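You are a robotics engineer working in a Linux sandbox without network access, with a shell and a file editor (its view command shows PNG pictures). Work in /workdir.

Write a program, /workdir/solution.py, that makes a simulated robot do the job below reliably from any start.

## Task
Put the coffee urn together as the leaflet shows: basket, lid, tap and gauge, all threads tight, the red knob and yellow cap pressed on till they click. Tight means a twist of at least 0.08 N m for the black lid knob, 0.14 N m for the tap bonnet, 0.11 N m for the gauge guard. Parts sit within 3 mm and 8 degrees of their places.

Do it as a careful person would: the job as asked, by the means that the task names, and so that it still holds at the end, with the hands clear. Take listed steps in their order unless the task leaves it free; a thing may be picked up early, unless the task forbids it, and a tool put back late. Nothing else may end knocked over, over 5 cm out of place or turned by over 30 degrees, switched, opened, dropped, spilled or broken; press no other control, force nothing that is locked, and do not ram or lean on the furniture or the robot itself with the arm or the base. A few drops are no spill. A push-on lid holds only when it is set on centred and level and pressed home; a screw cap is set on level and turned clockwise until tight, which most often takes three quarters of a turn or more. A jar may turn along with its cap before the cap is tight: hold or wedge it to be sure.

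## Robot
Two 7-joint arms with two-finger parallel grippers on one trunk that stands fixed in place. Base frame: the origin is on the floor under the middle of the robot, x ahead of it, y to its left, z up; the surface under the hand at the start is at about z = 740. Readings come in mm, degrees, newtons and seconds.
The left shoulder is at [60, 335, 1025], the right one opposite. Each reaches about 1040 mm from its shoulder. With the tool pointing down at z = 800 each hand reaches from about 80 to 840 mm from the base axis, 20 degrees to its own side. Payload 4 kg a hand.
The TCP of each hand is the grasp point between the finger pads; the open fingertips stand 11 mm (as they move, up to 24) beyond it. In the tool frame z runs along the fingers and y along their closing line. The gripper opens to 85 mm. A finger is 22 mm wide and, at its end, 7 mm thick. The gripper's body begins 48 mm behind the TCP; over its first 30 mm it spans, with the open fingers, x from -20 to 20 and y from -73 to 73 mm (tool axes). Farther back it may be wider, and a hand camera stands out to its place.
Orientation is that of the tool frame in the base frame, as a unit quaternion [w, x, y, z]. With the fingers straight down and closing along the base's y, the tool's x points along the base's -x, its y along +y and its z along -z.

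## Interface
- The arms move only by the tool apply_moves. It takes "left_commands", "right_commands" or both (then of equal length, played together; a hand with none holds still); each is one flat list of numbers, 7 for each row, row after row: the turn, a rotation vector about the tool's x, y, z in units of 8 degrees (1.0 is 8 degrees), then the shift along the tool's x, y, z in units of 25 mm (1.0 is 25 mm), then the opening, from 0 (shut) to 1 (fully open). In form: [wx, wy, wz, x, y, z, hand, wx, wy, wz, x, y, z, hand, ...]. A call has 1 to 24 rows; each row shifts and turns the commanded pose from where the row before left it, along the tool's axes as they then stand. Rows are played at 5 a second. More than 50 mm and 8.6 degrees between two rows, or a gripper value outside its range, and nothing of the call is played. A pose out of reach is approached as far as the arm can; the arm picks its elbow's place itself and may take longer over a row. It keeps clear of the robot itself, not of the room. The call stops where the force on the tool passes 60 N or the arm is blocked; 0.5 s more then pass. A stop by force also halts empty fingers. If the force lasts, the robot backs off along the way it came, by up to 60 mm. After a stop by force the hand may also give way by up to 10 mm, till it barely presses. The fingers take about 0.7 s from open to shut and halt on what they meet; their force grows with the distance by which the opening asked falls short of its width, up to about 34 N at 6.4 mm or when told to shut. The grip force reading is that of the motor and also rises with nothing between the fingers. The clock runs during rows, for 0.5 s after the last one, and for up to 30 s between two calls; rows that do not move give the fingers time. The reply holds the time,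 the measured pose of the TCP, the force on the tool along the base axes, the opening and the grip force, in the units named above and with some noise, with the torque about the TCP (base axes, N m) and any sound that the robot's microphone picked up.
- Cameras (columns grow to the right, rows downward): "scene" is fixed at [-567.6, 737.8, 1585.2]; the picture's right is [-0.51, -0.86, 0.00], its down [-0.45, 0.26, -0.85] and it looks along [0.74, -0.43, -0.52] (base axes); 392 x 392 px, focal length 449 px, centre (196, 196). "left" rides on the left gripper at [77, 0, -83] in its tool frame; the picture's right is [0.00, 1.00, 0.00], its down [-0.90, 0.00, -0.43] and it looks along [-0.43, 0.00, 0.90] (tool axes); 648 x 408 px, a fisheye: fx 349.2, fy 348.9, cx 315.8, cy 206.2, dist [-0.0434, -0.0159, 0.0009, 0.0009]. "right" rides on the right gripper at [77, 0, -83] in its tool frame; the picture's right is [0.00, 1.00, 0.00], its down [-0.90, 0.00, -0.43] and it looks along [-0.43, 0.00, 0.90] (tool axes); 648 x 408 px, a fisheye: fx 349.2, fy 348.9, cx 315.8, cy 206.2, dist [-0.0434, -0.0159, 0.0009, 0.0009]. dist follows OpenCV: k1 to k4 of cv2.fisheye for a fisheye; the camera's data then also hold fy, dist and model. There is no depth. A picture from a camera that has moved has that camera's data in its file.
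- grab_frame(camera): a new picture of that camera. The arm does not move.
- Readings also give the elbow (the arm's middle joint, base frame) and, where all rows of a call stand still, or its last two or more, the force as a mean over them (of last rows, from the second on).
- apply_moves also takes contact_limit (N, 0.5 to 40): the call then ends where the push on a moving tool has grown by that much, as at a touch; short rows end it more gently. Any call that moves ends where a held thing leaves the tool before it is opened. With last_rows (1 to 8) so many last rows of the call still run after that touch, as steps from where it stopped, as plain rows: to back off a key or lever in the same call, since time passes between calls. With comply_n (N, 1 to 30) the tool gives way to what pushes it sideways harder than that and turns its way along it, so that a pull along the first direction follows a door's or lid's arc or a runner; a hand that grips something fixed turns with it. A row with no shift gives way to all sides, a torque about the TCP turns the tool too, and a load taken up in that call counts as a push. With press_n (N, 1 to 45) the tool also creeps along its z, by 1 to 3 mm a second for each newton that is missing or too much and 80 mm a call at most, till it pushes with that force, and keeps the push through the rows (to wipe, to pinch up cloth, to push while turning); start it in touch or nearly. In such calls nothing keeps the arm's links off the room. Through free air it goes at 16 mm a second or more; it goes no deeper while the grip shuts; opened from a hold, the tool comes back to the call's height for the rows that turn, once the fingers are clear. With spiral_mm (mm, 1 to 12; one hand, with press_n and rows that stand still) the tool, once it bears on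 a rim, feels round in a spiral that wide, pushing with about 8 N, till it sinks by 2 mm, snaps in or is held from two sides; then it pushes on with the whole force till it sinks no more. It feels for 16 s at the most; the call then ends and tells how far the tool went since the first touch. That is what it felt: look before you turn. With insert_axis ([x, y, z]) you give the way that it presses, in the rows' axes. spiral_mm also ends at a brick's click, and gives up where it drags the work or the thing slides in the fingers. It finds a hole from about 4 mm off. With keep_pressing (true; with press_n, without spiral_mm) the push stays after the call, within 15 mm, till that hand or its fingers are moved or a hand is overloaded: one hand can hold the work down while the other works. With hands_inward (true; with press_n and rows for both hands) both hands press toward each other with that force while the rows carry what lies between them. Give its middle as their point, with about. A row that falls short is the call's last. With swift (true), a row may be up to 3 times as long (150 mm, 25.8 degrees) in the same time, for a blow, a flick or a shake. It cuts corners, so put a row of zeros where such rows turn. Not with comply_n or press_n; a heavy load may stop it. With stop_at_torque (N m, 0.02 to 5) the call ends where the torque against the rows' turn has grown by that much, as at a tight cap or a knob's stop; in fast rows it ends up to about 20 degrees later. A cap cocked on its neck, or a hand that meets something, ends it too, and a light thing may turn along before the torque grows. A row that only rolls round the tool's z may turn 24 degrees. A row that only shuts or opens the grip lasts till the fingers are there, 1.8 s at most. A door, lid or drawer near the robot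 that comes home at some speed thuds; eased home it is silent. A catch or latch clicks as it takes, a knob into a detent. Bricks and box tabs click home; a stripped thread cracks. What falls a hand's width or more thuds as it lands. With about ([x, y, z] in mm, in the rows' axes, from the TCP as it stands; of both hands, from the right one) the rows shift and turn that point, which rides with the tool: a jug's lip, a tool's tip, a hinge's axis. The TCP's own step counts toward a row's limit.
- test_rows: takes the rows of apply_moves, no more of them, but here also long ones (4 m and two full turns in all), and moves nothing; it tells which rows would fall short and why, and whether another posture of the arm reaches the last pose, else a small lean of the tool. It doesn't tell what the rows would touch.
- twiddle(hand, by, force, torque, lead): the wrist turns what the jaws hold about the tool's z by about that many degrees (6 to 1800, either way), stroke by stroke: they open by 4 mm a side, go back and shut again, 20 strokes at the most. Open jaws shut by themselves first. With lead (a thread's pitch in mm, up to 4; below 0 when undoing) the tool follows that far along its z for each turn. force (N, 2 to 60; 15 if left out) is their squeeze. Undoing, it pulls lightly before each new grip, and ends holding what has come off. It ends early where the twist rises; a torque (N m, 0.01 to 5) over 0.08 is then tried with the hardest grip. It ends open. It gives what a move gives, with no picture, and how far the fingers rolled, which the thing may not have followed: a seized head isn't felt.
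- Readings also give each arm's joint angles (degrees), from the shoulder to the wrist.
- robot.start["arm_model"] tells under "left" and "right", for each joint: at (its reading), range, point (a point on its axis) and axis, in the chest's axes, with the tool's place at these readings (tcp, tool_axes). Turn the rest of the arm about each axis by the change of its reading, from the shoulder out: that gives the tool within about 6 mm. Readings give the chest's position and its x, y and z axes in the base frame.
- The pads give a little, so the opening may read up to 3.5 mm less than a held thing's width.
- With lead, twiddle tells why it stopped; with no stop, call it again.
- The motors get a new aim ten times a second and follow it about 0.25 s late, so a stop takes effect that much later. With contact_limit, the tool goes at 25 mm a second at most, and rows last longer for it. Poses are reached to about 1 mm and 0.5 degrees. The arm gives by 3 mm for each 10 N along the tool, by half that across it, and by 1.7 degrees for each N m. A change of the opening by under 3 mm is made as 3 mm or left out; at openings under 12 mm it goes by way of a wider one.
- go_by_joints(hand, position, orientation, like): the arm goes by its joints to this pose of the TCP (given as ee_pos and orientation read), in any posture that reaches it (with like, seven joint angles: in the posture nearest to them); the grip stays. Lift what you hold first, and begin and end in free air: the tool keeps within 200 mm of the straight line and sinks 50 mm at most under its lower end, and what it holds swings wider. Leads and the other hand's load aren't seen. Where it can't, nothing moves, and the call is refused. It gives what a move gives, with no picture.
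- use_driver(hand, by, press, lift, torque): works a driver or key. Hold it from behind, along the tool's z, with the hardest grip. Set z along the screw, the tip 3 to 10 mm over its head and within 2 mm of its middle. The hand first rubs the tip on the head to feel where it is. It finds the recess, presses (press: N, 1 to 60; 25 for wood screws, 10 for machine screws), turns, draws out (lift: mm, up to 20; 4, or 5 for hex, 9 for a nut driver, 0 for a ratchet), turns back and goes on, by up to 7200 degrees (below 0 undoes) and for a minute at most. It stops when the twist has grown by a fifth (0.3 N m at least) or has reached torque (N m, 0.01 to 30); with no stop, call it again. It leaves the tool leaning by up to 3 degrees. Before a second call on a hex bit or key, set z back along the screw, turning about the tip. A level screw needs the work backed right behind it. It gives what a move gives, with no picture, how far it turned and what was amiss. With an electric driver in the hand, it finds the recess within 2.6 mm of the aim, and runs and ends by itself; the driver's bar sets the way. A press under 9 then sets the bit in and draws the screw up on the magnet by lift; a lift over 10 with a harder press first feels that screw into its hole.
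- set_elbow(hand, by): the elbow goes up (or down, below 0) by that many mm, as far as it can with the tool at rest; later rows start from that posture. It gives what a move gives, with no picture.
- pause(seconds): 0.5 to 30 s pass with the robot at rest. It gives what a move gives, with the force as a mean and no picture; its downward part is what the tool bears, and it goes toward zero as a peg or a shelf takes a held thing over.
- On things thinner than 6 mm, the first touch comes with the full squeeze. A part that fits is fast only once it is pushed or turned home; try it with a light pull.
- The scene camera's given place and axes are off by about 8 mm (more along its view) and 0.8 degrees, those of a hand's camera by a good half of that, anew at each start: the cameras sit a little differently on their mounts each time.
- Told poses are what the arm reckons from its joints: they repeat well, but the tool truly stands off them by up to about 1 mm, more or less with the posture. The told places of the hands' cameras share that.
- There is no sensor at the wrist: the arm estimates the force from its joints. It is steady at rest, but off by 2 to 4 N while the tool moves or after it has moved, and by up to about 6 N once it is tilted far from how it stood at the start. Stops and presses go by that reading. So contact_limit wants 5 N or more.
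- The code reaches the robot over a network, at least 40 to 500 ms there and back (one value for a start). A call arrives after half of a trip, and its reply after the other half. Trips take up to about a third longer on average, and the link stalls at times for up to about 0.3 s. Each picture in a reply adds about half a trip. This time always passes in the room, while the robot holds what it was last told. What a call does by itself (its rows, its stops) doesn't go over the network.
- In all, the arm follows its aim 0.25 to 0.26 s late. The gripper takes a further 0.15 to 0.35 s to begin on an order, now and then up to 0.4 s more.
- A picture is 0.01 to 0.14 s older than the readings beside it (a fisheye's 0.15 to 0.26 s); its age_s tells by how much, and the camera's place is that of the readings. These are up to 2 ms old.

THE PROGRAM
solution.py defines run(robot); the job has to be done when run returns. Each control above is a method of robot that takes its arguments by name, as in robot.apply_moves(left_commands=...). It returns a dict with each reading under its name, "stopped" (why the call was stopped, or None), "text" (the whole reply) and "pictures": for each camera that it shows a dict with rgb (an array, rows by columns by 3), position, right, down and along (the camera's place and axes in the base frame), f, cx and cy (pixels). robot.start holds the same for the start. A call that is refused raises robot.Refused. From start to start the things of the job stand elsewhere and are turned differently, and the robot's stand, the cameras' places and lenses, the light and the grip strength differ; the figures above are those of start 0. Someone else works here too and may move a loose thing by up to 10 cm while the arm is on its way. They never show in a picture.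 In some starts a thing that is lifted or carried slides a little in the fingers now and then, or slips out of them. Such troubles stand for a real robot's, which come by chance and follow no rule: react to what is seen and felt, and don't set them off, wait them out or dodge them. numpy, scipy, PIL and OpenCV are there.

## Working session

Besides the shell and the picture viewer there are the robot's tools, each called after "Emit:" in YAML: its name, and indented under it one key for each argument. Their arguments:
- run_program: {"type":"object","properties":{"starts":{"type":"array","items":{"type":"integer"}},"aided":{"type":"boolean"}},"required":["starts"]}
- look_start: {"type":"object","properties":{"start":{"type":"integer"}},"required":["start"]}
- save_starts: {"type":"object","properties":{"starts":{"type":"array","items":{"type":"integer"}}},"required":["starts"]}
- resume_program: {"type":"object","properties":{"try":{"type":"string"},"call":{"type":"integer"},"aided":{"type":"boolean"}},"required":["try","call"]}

Start 0 reads:
t: 0.0
left_ee_pos: [433.6, 153.1, 1064.5]
left_orientation: [0.0, -0.001, 1.0, 0.0]
left_force: [0.0, 0.0, 0.0]
left_torque: [0.0, 0.0, 0.0]
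left_gripper_width: 85.2
left_finger_force: 0.0
left_joint angles: [-0.5, 17.8, -35.4, 85.4, 10.3, 80.1, 144.6]
left_elbow: [185.1, 337.9, 1427.1]
right_ee_pos: [423.6, -179.9, 1110.8]
right_orientation: [0.001, 0.0, 1.0, 0.0]
right_force: [0.0, 0.0, 0.0]
right_torque: [0.0, 0.0, 0.0]
right_gripper_width: 85.2
right_finger_force: 0.0
right_joint angles: [-17.5, 18.0, -55.7, 81.1, 14.8, 88.5, 142.8]
right_elbow: [177.0, -374.9, 1427.0]
chest position: [-0.1, -0.1, 1024.6]
chest axes: [[1.0, 0.0004, 0.0], [-0.0004, 1.0, 0.0], [0.0, 0.0, 1.0]]
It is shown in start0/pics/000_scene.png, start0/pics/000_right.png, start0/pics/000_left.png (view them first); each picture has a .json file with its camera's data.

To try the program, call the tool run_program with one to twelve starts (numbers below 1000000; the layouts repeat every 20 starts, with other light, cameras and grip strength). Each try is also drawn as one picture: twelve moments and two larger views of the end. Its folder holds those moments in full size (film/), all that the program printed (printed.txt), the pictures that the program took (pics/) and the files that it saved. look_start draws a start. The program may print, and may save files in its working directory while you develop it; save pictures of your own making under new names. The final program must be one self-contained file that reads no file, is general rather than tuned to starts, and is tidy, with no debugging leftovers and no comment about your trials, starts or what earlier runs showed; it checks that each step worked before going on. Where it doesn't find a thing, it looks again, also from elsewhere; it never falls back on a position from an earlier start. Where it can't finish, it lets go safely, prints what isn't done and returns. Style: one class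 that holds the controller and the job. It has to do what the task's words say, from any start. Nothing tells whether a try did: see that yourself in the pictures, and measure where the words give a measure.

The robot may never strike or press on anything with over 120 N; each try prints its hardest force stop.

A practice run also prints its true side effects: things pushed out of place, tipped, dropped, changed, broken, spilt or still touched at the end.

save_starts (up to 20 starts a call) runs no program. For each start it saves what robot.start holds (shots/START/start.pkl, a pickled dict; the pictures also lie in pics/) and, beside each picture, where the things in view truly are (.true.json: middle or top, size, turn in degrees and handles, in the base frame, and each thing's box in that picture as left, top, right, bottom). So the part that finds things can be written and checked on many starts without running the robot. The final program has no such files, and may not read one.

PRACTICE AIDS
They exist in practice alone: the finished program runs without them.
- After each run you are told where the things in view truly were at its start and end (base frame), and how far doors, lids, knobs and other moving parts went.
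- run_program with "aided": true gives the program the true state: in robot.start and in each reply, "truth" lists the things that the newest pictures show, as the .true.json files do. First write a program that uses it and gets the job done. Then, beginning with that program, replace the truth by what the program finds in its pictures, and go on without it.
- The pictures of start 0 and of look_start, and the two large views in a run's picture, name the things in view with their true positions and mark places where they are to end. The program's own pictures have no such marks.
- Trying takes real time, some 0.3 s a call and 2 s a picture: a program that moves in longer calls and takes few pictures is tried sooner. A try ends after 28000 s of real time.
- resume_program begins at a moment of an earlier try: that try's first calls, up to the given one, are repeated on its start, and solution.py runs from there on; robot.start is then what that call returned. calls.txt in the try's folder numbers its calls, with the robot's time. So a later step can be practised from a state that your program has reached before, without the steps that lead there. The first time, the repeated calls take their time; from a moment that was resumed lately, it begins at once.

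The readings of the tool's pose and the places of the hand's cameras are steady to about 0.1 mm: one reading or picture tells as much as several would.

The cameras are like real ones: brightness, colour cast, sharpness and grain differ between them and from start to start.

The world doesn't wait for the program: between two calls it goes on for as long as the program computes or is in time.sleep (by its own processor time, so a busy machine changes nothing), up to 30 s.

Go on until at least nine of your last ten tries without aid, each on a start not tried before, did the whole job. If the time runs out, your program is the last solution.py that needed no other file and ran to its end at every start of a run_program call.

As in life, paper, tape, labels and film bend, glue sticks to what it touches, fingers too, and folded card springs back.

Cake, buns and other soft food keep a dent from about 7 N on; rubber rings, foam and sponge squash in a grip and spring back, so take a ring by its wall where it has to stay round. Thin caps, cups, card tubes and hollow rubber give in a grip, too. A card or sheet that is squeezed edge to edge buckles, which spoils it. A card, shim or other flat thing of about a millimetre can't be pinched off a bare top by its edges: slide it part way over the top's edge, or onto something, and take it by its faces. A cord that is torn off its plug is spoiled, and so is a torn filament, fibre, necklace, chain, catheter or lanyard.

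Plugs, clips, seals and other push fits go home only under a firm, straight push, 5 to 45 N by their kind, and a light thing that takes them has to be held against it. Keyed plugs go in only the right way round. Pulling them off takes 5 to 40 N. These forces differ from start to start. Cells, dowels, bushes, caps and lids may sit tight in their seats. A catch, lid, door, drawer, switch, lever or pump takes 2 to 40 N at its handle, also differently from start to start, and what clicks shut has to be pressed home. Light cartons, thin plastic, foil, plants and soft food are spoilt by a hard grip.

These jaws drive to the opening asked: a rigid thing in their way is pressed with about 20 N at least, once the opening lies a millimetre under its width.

```bash
cd /workdir; ls -laR . | head -50; nproc; free -g; python3 -V; cat start0/pics/*.json
```

```text
.:
total 16
drwxr-xr-x  4 agent agent 4096 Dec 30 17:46 .
drwxr-xr-x 22 root  root  4096 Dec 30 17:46 ..
drwxr-xr-x  2 agent agent 4096 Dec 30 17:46 pics
drwxr-xr-x  3 agent agent 4096 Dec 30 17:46 start0

./pics:
total 8
drwxr-xr-x 2 agent agent 4096 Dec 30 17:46 .
drwxr-xr-x 4 agent agent 4096 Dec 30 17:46 ..

./start0:
total 12
drwxr-xr-x 3 agent agent 4096 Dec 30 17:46 .
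drwxr-xr-x 4 agent agent 4096 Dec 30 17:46 ..
drwxr-xr-x 2 agent agent 4096 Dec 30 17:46 pics

./start0/pics:
total 1028
drwxr-xr-x 2 agent agent   4096 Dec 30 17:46 .
drwxr-xr-x 3 agent agent   4096 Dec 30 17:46 ..
-rw-r--r-- 1 agent agent    267 Jan  1  1970 000_left.json
-rw-r--r-- 1 agent agent 432468 Jan  1  1970 000_left.png
-rw-r--r-- 1 agent agent    271 Jan  1  1970 000_right.json
-rw-r--r-- 1 agent agent 346784 Jan  1  1970 000_right.png
-rw-r--r-- 1 agent agent    198 Jan  1  1970 000_scene.json
-rw-r--r-- 1 agent agent 246117 Jan  1  1970 000_scene.png
2
               total        used        free      shared  buff/cache   available
Mem:               3           0           3           0           0           3
Swap:              0           0           0
Python 3.13.15
{"position": [356.7, 152.9, 1146.9], "right": [-0.0022, 1.0, 0.0003], "down": [0.9019, 0.0019, 0.432], "along": [0.432, 0.0011, -0.9019], "f": 349.2, "cx": 315.8, "cy": 206.2, "fy": 348.9, "dist": [-0.0434, -0.0159, 0.0009, 0.0009], "model": "fisheye", "age_s": 0.17}{"position": [346.9, -179.8, 1193.0], "right": [-0.0022, 1.0, 0.0005], "down": [0.9017, 0.0017, 0.4324], "along": [0.4324, 0.0014, -0.9017], "f": 349.2, "cx": 315.8, "cy": 206.2, "fy": 348.9, "dist": [-0.0434, -0.0159, 0.0009, 0.0009], "model": "fisheye", "age_s": 0.222}{"position": [-567.6, 737.8, 1585.2], "right": [-0.5056, -0.8628, 0.0], "down": [-0.4498, 0.2636, -0.8533], "along": [0.7362, -0.4314, -0.5214], "f": 449.2, "cx": 196.0, "cy": 196.0, "age_s": 0.112}
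```

View /workdir/start0/pics/000_scene.png

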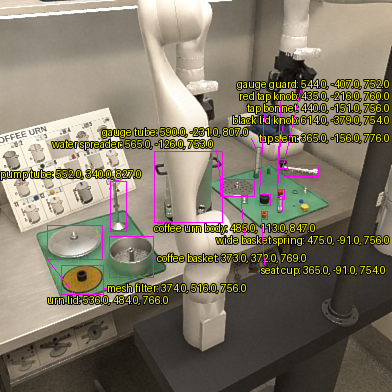

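View /workdir/start0/pics/000_right.png

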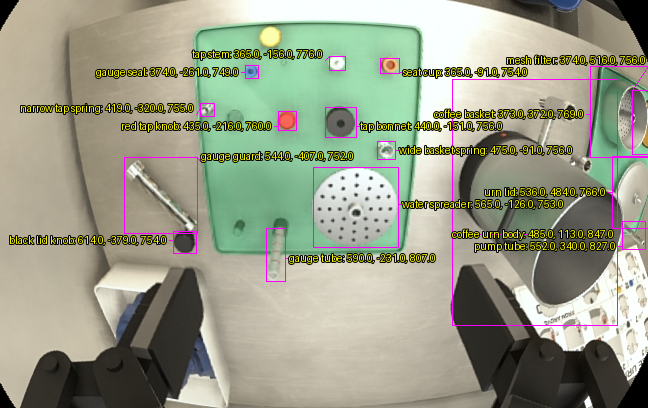

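View /workdir/start0/pics/000_left.png

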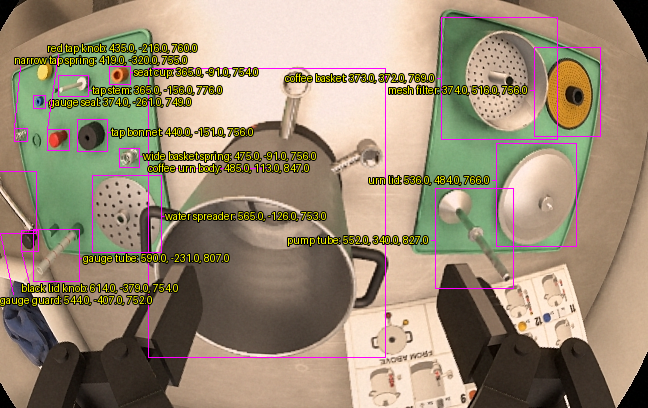

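Emit:
save_starts:
  starts: [0,1,2,3,4,5,6,7,8,9,10,11,12,13,14,15,16,17,18,19]

```text
shots/0: start.pkl, pics/000_scene.true.json, pics/000_right.true.json, pics/000_left.true.json
shots/1: start.pkl, pics/000_scene.true.json, pics/000_right.true.json, pics/000_left.true.json
shots/2: start.pkl, pics/000_scene.true.json, pics/000_right.true.json, pics/000_left.true.json
shots/3: start.pkl, pics/000_scene.true.json, pics/000_right.true.json, pics/000_left.true.json
shots/4: start.pkl, pics/000_scene.true.json, pics/000_right.true.json, pics/000_left.true.json
shots/5: start.pkl, pics/000_scene.true.json, pics/000_right.true.json, pics/000_left.true.json
shots/6: start.pkl, pics/000_scene.true.json, pics/000_right.true.json, pics/000_left.true.json
shots/7: start.pkl, pics/000_scene.true.json, pics/000_right.true.json, pics/000_left.true.json
shots/8: start.pkl, pics/000_scene.true.json, pics/000_right.true.json, pics/000_left.true.json
shots/9: start.pkl, pics/000_scene.true.json, pics/000_right.true.json, pics/000_left.true.json
shots/10: start.pkl, pics/000_scene.true.json, pics/000_right.true.json, pics/000_left.true.json
shots/11: start.pkl, pics/000_scene.true.json, pics/000_right.true.json, pics/000_left.true.json
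shots/12: start.pkl, pics/000_scene.true.json, pics/000_right.true.json, pics/000_left.true.json
shots/13: start.pkl, pics/000_scene.true.json, pics/000_right.true.json, pics/000_left.true.json
shots/14: start.pkl, pics/000_scene.true.json, pics/000_right.true.json, pics/000_left.true.json
shots/15: start.pkl, pics/000_scene.true.json, pics/000_right.true.json, pics/000_left.true.json
shots/16: start.pkl, pics/000_scene.true.json, pics/000_right.true.json, pics/000_left.true.json
shots/17: start.pkl, pics/000_scene.true.json, pics/000_right.true.json, pics/000_left.true.json
shots/18: start.pkl, pics/000_scene.true.json, pics/000_right.true.json, pics/000_left.true.json
shots/19: start.pkl, pics/000_scene.true.json, pics/000_right.true.json, pics/000_left.true.json
```

Emit:
look_start:
  start: 1

```text
t: 0.0
left_ee_pos: [538.6, 71.6, 1072.9]
left_orientation: [0.0, 0.0, 1.0, 0.0]
left_force: [0.0, 0.0, 0.0]
left_torque: [0.0, 0.0, 0.0]
left_gripper_width: 85.0
left_finger_force: 0.2
left_joint angles: [17.4, 35.1, -23.6, 55.3, 13.3, 91.9, 143.4]
left_elbow: [290.1, 263.9, 1371.0]
right_ee_pos: [465.3, -282.5, 1080.8]
right_orientation: [0.001, 0.001, 1.0, 0.001]
right_force: [0.0, 0.0, 0.0]
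right_torque: [0.0, 0.0, 0.0]
right_gripper_width: 85.0
right_finger_force: 0.2
right_joint angles: [-40.8, 34.3, -83.6, 83.3, 34.1, 91.9, 139.7]
right_elbow: [228.8, -490.0, 1376.0]
chest position: [-0.1, 0.1, 1024.7]
chest axes: [[1.0, 0.0004, 0.0], [-0.0004, 1.0, 0.0], [0.0, 0.0, 1.0]]
pictures: runs/002_start1/pics/000_scene.png, runs/002_start1/pics/000_right.png, runs/002_start1/pics/000_left.png
```

```bash
cd /workdir; ls -R shots/0 runs; for c in scene left right; do echo $c; python3 -c "
import json
d=json.load(open('shots/0/pics/000_$c.true.json'))
print(type(d))
for t in (d if isinstance(d,list) else d.items()): print(t)
"; done; python3 -c "
import pickle
d=pickle.load(open('shots/0/start.pkl','rb'))
for k,v in d.items():
    if k=='pictures':
        for c,p in v.items(): print(c,{a:(b if a!='rgb' else b.shape) for a,b in p.items()})
    else: print(k,v)
"; pip list 2>/dev/null
```

```text
runs:
002_start1

runs/002_start1:
pics

runs/002_start1/pics:
000_left.json
000_left.png
000_right.json
000_right.png
000_scene.json
000_scene.png

shots/0:
pics
start.pkl

shots/0/pics:
000_left.json
000_left.png
000_left.true.json
000_right.json
000_right.png
000_right.true.json
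000_scene.json
000_scene.png
000_scene.true.json
scene
<class 'dict'>
('time_s', 0.0)
('things', [{'name': 'coffee urn body', 'centre': [485.0, 113.0, 847.0], 'size': [217.0, 227.0, 215.0], 'yaw': -103.0, 'tilt': 0, 'foot_top_z': [740.0, 955.0], 'box': [154, 151, 222, 222]}, {'name': 'pump tube', 'centre': [552.0, 340.0, 827.0], 'size': [50.0, 50.0, 165.0], 'yaw': -92.0, 'tilt': 0, 'foot_top_z': [745.0, 910.0], 'box': [110, 181, 126, 231]}, {'name': 'wide basket spring', 'centre': [475.0, -91.0, 756.0], 'size': [19.0, 19.0, 22.0], 'yaw': -90.0, 'tilt': 0, 'foot_top_z': [745.0, 767.0], 'box': [241, 195, 247, 203]}, {'name': 'coffee basket', 'centre': [373.0, 372.0, 769.0], 'size': [120.0, 120.0, 48.0], 'yaw': -92.0, 'tilt': 0, 'foot_top_z': [745.0, 793.0], 'box': [109, 236, 153, 277]}, {'name': 'mesh filter', 'centre': [374.0, 516.0, 756.0], 'size': [108.0, 108.0, 22.0], 'yaw': -92.0, 'tilt': 0, 'foot_top_z': [745.0, 767.0], 'box': [61, 265, 103, 294]}, {'name': 'water spreader', 'centre': [565.0, -126.0, 753.0], 'size': [122.0, 122.0, 16.0], 'yaw': -90.0, 'tilt': 0, 'foot_top_z': [745.0, 761.0], 'box': [220, 179, 254, 196]}, {'name': 'urn lid', 'centre': [536.0, 484.0, 766.0], 'size': [156.0, 156.0, 43.0], 'yaw': -92.0, 'tilt': 0, 'foot_top_z': [745.0, 788.0], 'box': [47, 225, 102, 259]}, {'name': 'seat cup', 'centre': [365.0, -91.0, 754.0], 'size': [19.0, 19.0, 18.0], 'yaw': -90.0, 'tilt': 0, 'foot_top_z': [745.0, 763.0], 'box': [261, 211, 267, 219]}, {'name': 'tap stem', 'centre': [365.0, -156.0, 776.0], 'size': [18.0, 18.0, 62.0], 'yaw': -90.0, 'tilt': 0, 'foot_top_z': [745.0, 807.0], 'box': [277, 196, 282, 211]}, {'name': 'narrow tap spring', 'centre': [419.0, -320.0, 755.0], 'size': [14.0, 14.0, 20.0], 'yaw': -80.0, 'tilt': 0, 'foot_top_z': [745.0, 765.0]}, {'name':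 'gauge seal', 'centre': [374.0, -261.0, 749.0], 'size': [15.0, 15.0, 9.0], 'yaw': 39.0, 'tilt': 0, 'foot_top_z': [745.0, 754.0]}, {'name': 'gauge tube', 'centre': [590.0, -231.0, 807.0], 'size': [14.0, 14.0, 124.0], 'yaw': -90.0, 'tilt': 0, 'foot_top_z': [745.0, 869.0], 'box': [255, 147, 261, 173]}, {'name': 'black lid knob', 'centre': [614.0, -379.0, 754.0], 'size': [34.0, 34.0, 28.0], 'yaw': -124.0, 'tilt': 0, 'foot_top_z': [740.0, 768.0], 'box': [278, 159, 287, 168]}, {'name': 'tap bonnet', 'centre': [440.0, -151.0, 756.0], 'size': [36.0, 36.0, 23.0], 'yaw': -90.0, 'tilt': 0, 'foot_top_z': [745.0, 768.0], 'box': [259, 194, 270, 205]}, {'name': 'red tap knob', 'centre': [435.0, -216.0, 760.0], 'size': [22.0, 22.0, 31.0], 'yaw': -90.0, 'tilt': 0, 'foot_top_z': [745.0, 776.0], 'box': [277, 189, 284, 199]}, {'name': 'gauge guard', 'centre': [544.0, -407.0, 752.0], 'size': [30.0, 30.0, 131.0], 'yaw': -57.0, 'tilt': 92, 'foot_top_z': [731.0, 774.0], 'box': [283, 165, 318, 176]}])
left
<class 'dict'>
('time_s', 0.0)
('things', [{'name': 'coffee urn body', 'centre': [485.0, 113.0, 847.0], 'size': [217.0, 227.0, 215.0], 'yaw': -103.0, 'tilt': 0, 'foot_top_z': [740.0, 955.0], 'box': [148, 68, 385, 357]}, {'name': 'pump tube', 'centre': [552.0, 340.0, 827.0], 'size': [50.0, 50.0, 165.0], 'yaw': -92.0, 'tilt': 0, 'foot_top_z': [745.0, 910.0], 'box': [435, 188, 513, 288]}, {'name': 'wide basket spring', 'centre': [475.0, -91.0, 756.0], 'size': [19.0, 19.0, 22.0], 'yaw': -90.0, 'tilt': 0, 'foot_top_z': [745.0, 767.0], 'box': [119, 148, 139, 167]}, {'name': 'coffee basket', 'centre': [373.0, 372.0, 769.0], 'size': [120.0, 120.0, 48.0], 'yaw': -92.0, 'tilt': 0, 'foot_top_z': [745.0, 793.0], 'box': [441, 17, 557, 139]}, {'name': 'mesh filter', 'centre': [374.0, 516.0, 756.0], 'size':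 [108.0, 108.0, 22.0], 'yaw': -92.0, 'tilt': 0, 'foot_top_z': [745.0, 767.0], 'box': [534, 47, 600, 136]}, {'name': 'water spreader', 'centre': [565.0, -126.0, 753.0], 'size': [122.0, 122.0, 16.0], 'yaw': -90.0, 'tilt': 0, 'foot_top_z': [745.0, 761.0], 'box': [92, 175, 161, 252]}, {'name': 'urn lid', 'centre': [536.0, 484.0, 766.0], 'size': [156.0, 156.0, 43.0], 'yaw': -92.0, 'tilt': 0, 'foot_top_z': [745.0, 788.0], 'box': [496, 143, 576, 246]}, {'name': 'seat cup', 'centre': [365.0, -91.0, 754.0], 'size': [19.0, 19.0, 18.0], 'yaw': -90.0, 'tilt': 0, 'foot_top_z': [745.0, 763.0], 'box': [109, 66, 130, 84]}, {'name': 'tap stem', 'centre': [365.0, -156.0, 776.0], 'size': [18.0, 18.0, 62.0], 'yaw': -90.0, 'tilt': 0, 'foot_top_z': [745.0, 807.0], 'box': [58, 75, 88, 96]}, {'name': 'narrow tap spring', 'centre': [419.0, -320.0, 755.0], 'size': [14.0, 14.0, 20.0], 'yaw': -80.0, 'tilt': 0, 'foot_top_z': [745.0, 765.0], 'box': [14, 128, 27, 141]}, {'name': 'gauge seal', 'centre': [374.0, -261.0, 749.0], 'size': [15.0, 15.0, 9.0], 'yaw': 39.0, 'tilt': 0, 'foot_top_z': [745.0, 754.0], 'box': [33, 95, 45, 108]}, {'name': 'gauge tube', 'centre': [590.0, -231.0, 807.0], 'size': [14.0, 14.0, 124.0], 'yaw': -90.0, 'tilt': 0, 'foot_top_z': [745.0, 869.0], 'box': [33, 229, 79, 281]}, {'name': 'black lid knob', 'centre': [614.0, -379.0, 754.0], 'size': [34.0, 34.0, 28.0], 'yaw': -124.0, 'tilt': 0, 'foot_top_z': [740.0, 768.0], 'box': [21, 230, 38, 251]}, {'name': 'tap bonnet', 'centre': [440.0, -151.0, 756.0], 'size': [36.0, 36.0, 23.0], 'yaw': -90.0, 'tilt': 0, 'foot_top_z': [745.0, 768.0], 'box': [77, 119, 107, 151]}, {'name': 'red tap knob', 'centre': [435.0, -216.0, 760.0], 'size': [22.0, 22.0, 31.0], 'yaw': -90.0, 'tilt': 0, 'foot_top_z': [745.0, 776.0], 'box': [47, 129, 69, 150]}, {'name':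 'gauge guard', 'centre': [544.0, -407.0, 752.0], 'size': [30.0, 30.0, 131.0], 'yaw': -57.0, 'tilt': 92, 'foot_top_z': [731.0, 774.0], 'box': [-10, 171, 36, 233]}])
right
<class 'dict'>
('time_s', 0.0)
('things', [{'name': 'coffee urn body', 'centre': [485.0, 113.0, 847.0], 'size': [217.0, 227.0, 215.0], 'yaw': -103.0, 'tilt': 0, 'foot_top_z': [740.0, 955.0], 'box': [452, 79, 617, 325]}, {'name': 'pump tube', 'centre': [552.0, 340.0, 827.0], 'size': [50.0, 50.0, 165.0], 'yaw': -92.0, 'tilt': 0, 'foot_top_z': [745.0, 910.0], 'box': [622, 221, 645, 249]}, {'name': 'wide basket spring', 'centre': [475.0, -91.0, 756.0], 'size': [19.0, 19.0, 22.0], 'yaw': -90.0, 'tilt': 0, 'foot_top_z': [745.0, 767.0], 'box': [377, 141, 395, 159]}, {'name': 'coffee basket', 'centre': [373.0, 372.0, 769.0], 'size': [120.0, 120.0, 48.0], 'yaw': -92.0, 'tilt': 0, 'foot_top_z': [745.0, 793.0], 'box': [590, 66, 654, 157]}, {'name': 'mesh filter', 'centre': [374.0, 516.0, 756.0], 'size': [108.0, 108.0, 22.0], 'yaw': -92.0, 'tilt': 0, 'foot_top_z': [745.0, 767.0], 'box': [632, 90, 665, 154]}, {'name': 'water spreader', 'centre': [565.0, -126.0, 753.0], 'size': [122.0, 122.0, 16.0], 'yaw': -90.0, 'tilt': 0, 'foot_top_z': [745.0, 761.0], 'box': [313, 167, 398, 247]}, {'name': 'urn lid', 'centre': [536.0, 484.0, 766.0], 'size': [156.0, 156.0, 43.0], 'yaw': -92.0, 'tilt': 0, 'foot_top_z': [745.0, 788.0], 'box': [612, 156, 649, 228]}, {'name': 'seat cup', 'centre': [365.0, -91.0, 754.0], 'size': [19.0, 19.0, 18.0], 'yaw': -90.0, 'tilt': 0, 'foot_top_z': [745.0, 763.0], 'box': [380, 58, 399, 73]}, {'name': 'tap stem', 'centre': [365.0, -156.0, 776.0], 'size': [18.0, 18.0, 62.0], 'yaw': -90.0, 'tilt': 0, 'foot_top_z': [745.0, 807.0], 'box': [329, 56, 345, 70]}, {'name': 'narrow tap spring', 'centre': [419.0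, -320.0, 755.0], 'size': [14.0, 14.0, 20.0], 'yaw': -80.0, 'tilt': 0, 'foot_top_z': [745.0, 765.0], 'box': [200, 103, 214, 116]}, {'name': 'gauge seal', 'centre': [374.0, -261.0, 749.0], 'size': [15.0, 15.0, 9.0], 'yaw': 39.0, 'tilt': 0, 'foot_top_z': [745.0, 754.0], 'box': [245, 65, 258, 78]}, {'name': 'gauge tube', 'centre': [590.0, -231.0, 807.0], 'size': [14.0, 14.0, 124.0], 'yaw': -90.0, 'tilt': 0, 'foot_top_z': [745.0, 869.0], 'box': [266, 228, 285, 281]}, {'name': 'black lid knob', 'centre': [614.0, -379.0, 754.0], 'size': [34.0, 34.0, 28.0], 'yaw': -124.0, 'tilt': 0, 'foot_top_z': [740.0, 768.0], 'box': [173, 231, 196, 253]}, {'name': 'tap bonnet', 'centre': [440.0, -151.0, 756.0], 'size': [36.0, 36.0, 23.0], 'yaw': -90.0, 'tilt': 0, 'foot_top_z': [745.0, 768.0], 'box': [325, 107, 356, 137]}, {'name': 'red tap knob', 'centre': [435.0, -216.0, 760.0], 'size': [22.0, 22.0, 31.0], 'yaw': -90.0, 'tilt': 0, 'foot_top_z': [745.0, 776.0], 'box': [278, 111, 296, 130]}, {'name': 'gauge guard', 'centre': [544.0, -407.0, 752.0], 'size': [30.0, 30.0, 131.0], 'yaw': -57.0, 'tilt': 92, 'foot_top_z': [731.0, 774.0], 'box': [124, 157, 197, 233]}])
stopped None
text t: 0.0
left_ee_pos: [433.6, 153.1, 1064.5]
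left_orientation: [0.0, -0.001, 1.0, 0.0]
left_force: [0.0, 0.0, 0.0]
left_torque: [0.0, 0.0, 0.0]
left_gripper_width: 85.2
left_finger_force: 0.0
left_joint angles: [-0.5, 17.8, -35.4, 85.4, 10.3, 80.1, 144.6]
left_elbow: [185.1, 337.9, 1427.1]
right_ee_pos: [423.6, -179.9, 1110.8]
right_orientation: [0.001, 0.0, 1.0, 0.0]
right_force: [0.0, 0.0, 0.0]
right_torque: [0.0, 0.0, 0.0]
right_gripper_width: 85.2
right_finger_force: 0.0
right_joint angles: [-17.5, 18.0, -55.7, 81.1, 14.8, 88.5, 142.8]
right_elbow: [177.0, -374.9, 1427.0]
chest position: [-0.1, -0.1, 1024.6]
chest axes: [[1.0, 0.0004, 0.0], [-0.0004, 1.0, 0.0], [0.0, 0.0, 1.0]]
t 0.0
left_ee_pos [433.6, 153.1, 1064.5]
left_orientation [0.0, -0.001, 1.0, 0.0]
left_force [0.0, 0.0, 0.0]
left_torque [0.0, 0.0, 0.0]
left_gripper_width 85.2
left_finger_force 0.0
left_joint angles [-0.5, 17.8, -35.4, 85.4, 10.3, 80.1, 144.6]
left_elbow [185.1, 337.9, 1427.1]
right_ee_pos [423.6, -179.9, 1110.8]
right_orientation [0.001, 0.0, 1.0, 0.0]
right_force [0.0, 0.0, 0.0]
right_torque [0.0, 0.0, 0.0]
right_gripper_width 85.2
right_finger_force 0.0
right_joint angles [-17.5, 18.0, -55.7, 81.1, 14.8, 88.5, 142.8]
right_elbow [177.0, -374.9, 1427.0]
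chest position [-0.1, -0.1, 1024.6]
chest axes [[1.0, 0.0004, 0.0], [-0.0004, 1.0, 0.0], [0.0, 0.0, 1.0]]
scene {'position': array([-567.6,  737.8, 1585.2]), 'right': array([-0.5056, -0.8628,  0.    ]), 'down': array([-0.4498,  0.2636, -0.8533]), 'along': array([ 0.7362, -0.4314, -0.5214]), 'f': 449.2, 'cx': 196.0, 'cy': 196.0, 'age_s': 0.112, 'rgb': (392, 392, 3)}
right {'position': array([ 346.9, -179.8, 1193. ]), 'right': array([-2.2e-03,  1.0e+00,  5.0e-04]), 'down': array([0.9017, 0.0017, 0.4324]), 'along': array([ 0.4324,  0.0014, -0.9017]), 'f': 349.2, 'cx': 315.8, 'cy': 206.2, 'fy': 348.9, 'dist': array([-0.0434, -0.0159,  0.0009,  0.0009]), 'model': 'fisheye', 'age_s': 0.222, 'rgb': (408, 648, 3)}
left {'position': array([ 356.7,  152.9, 1146.9]), 'right': array([-2.2e-03,  1.0e+00,  3.0e-04]), 'down': array([0.9019, 0.0019, 0.432 ]), 'along': array([ 0.432 ,  0.0011, -0.9019]), 'f': 349.2, 'cx': 315.8, 'cy': 206.2, 'fy': 348.9, 'dist': array([-0.0434, -0.0159,  0.0009,  0.0009]), 'model': 'fisheye', 'age_s': 0.17, 'rgb': (408, 648, 3)}
arm_model {'left': {'at': [-0.55, 17.76, -35.45, 85.38, 10.34, 80.13, 144.59], 'range': [[-175.0, 175.0], [-126.0, 126.0], [-175.0, 175.0], [2.0, 145.0], [-175.0, 175.0], [-117.0, 117.0], [-175.0, 175.0]], 'point': [[60.0, 330.0, -128.4], [60.0, 335.4, 0.0], [124.1, 342.4, 200.4], [184.7, 337.7, 401.8], [348.7, 213.6, 367.3], [433.7, 153.0, 349.2], [433.6, 152.9, 181.8]], 'axis': [[0.0, 0.0, -1.0], [-0.0095, 1.0, 0.0], [0.305, 0.0029, 0.9524], [0.5446, 0.8199, -0.1769], [0.8033, -0.5705, -0.171], [0.579, 0.8153, 0.0], [0.0003, -0.0002, -1.0]], 'slides': [False, False, False, False, False, False, False], 'tcp': [433.7, 152.8, 39.7], 'tool_axes': [[-1.0, -0.0006, -0.0003], [-0.0006, 1.0, -0.0002], [0.0003, -0.0002, -1.0]]}, 'right':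 {'at': [-17.46, 18.03, -55.68, 81.09, 14.84, 88.51, 142.77], 'range': [[-175.0, 175.0], [-126.0, 126.0], [-175.0, 175.0], [2.0, 145.0], [-175.0, 175.0], [-117.0, 117.0], [-175.0, 175.0]], 'point': [[60.0, -330.0, -128.4], [58.4, -335.1, 0.0], [118.6, -360.7, 200.1], [177.0, -375.3, 401.7], [339.2, -244.3, 398.1], [423.3, -180.1, 395.5], [423.4, -179.9, 228.0]], 'axis': [[0.0, 0.0, 1.0], [0.3, 0.954, 0.0], [-0.2952, 0.0928, -0.9509], [-0.58, 0.7735, 0.2556], [-0.7958, -0.6051, 0.0251], [-0.6053, 0.796, -0.0005], [-0.0009, -0.0001, 1.0]], 'slides': [False, False, False, False, False, False, False], 'tcp': [423.5, -179.9, 86.0], 'tool_axes': [[-1.0, -0.0003, -0.0009], [-0.0003, 1.0, 0.0001], [0.0009, 0.0001, -1.0]]}}
```

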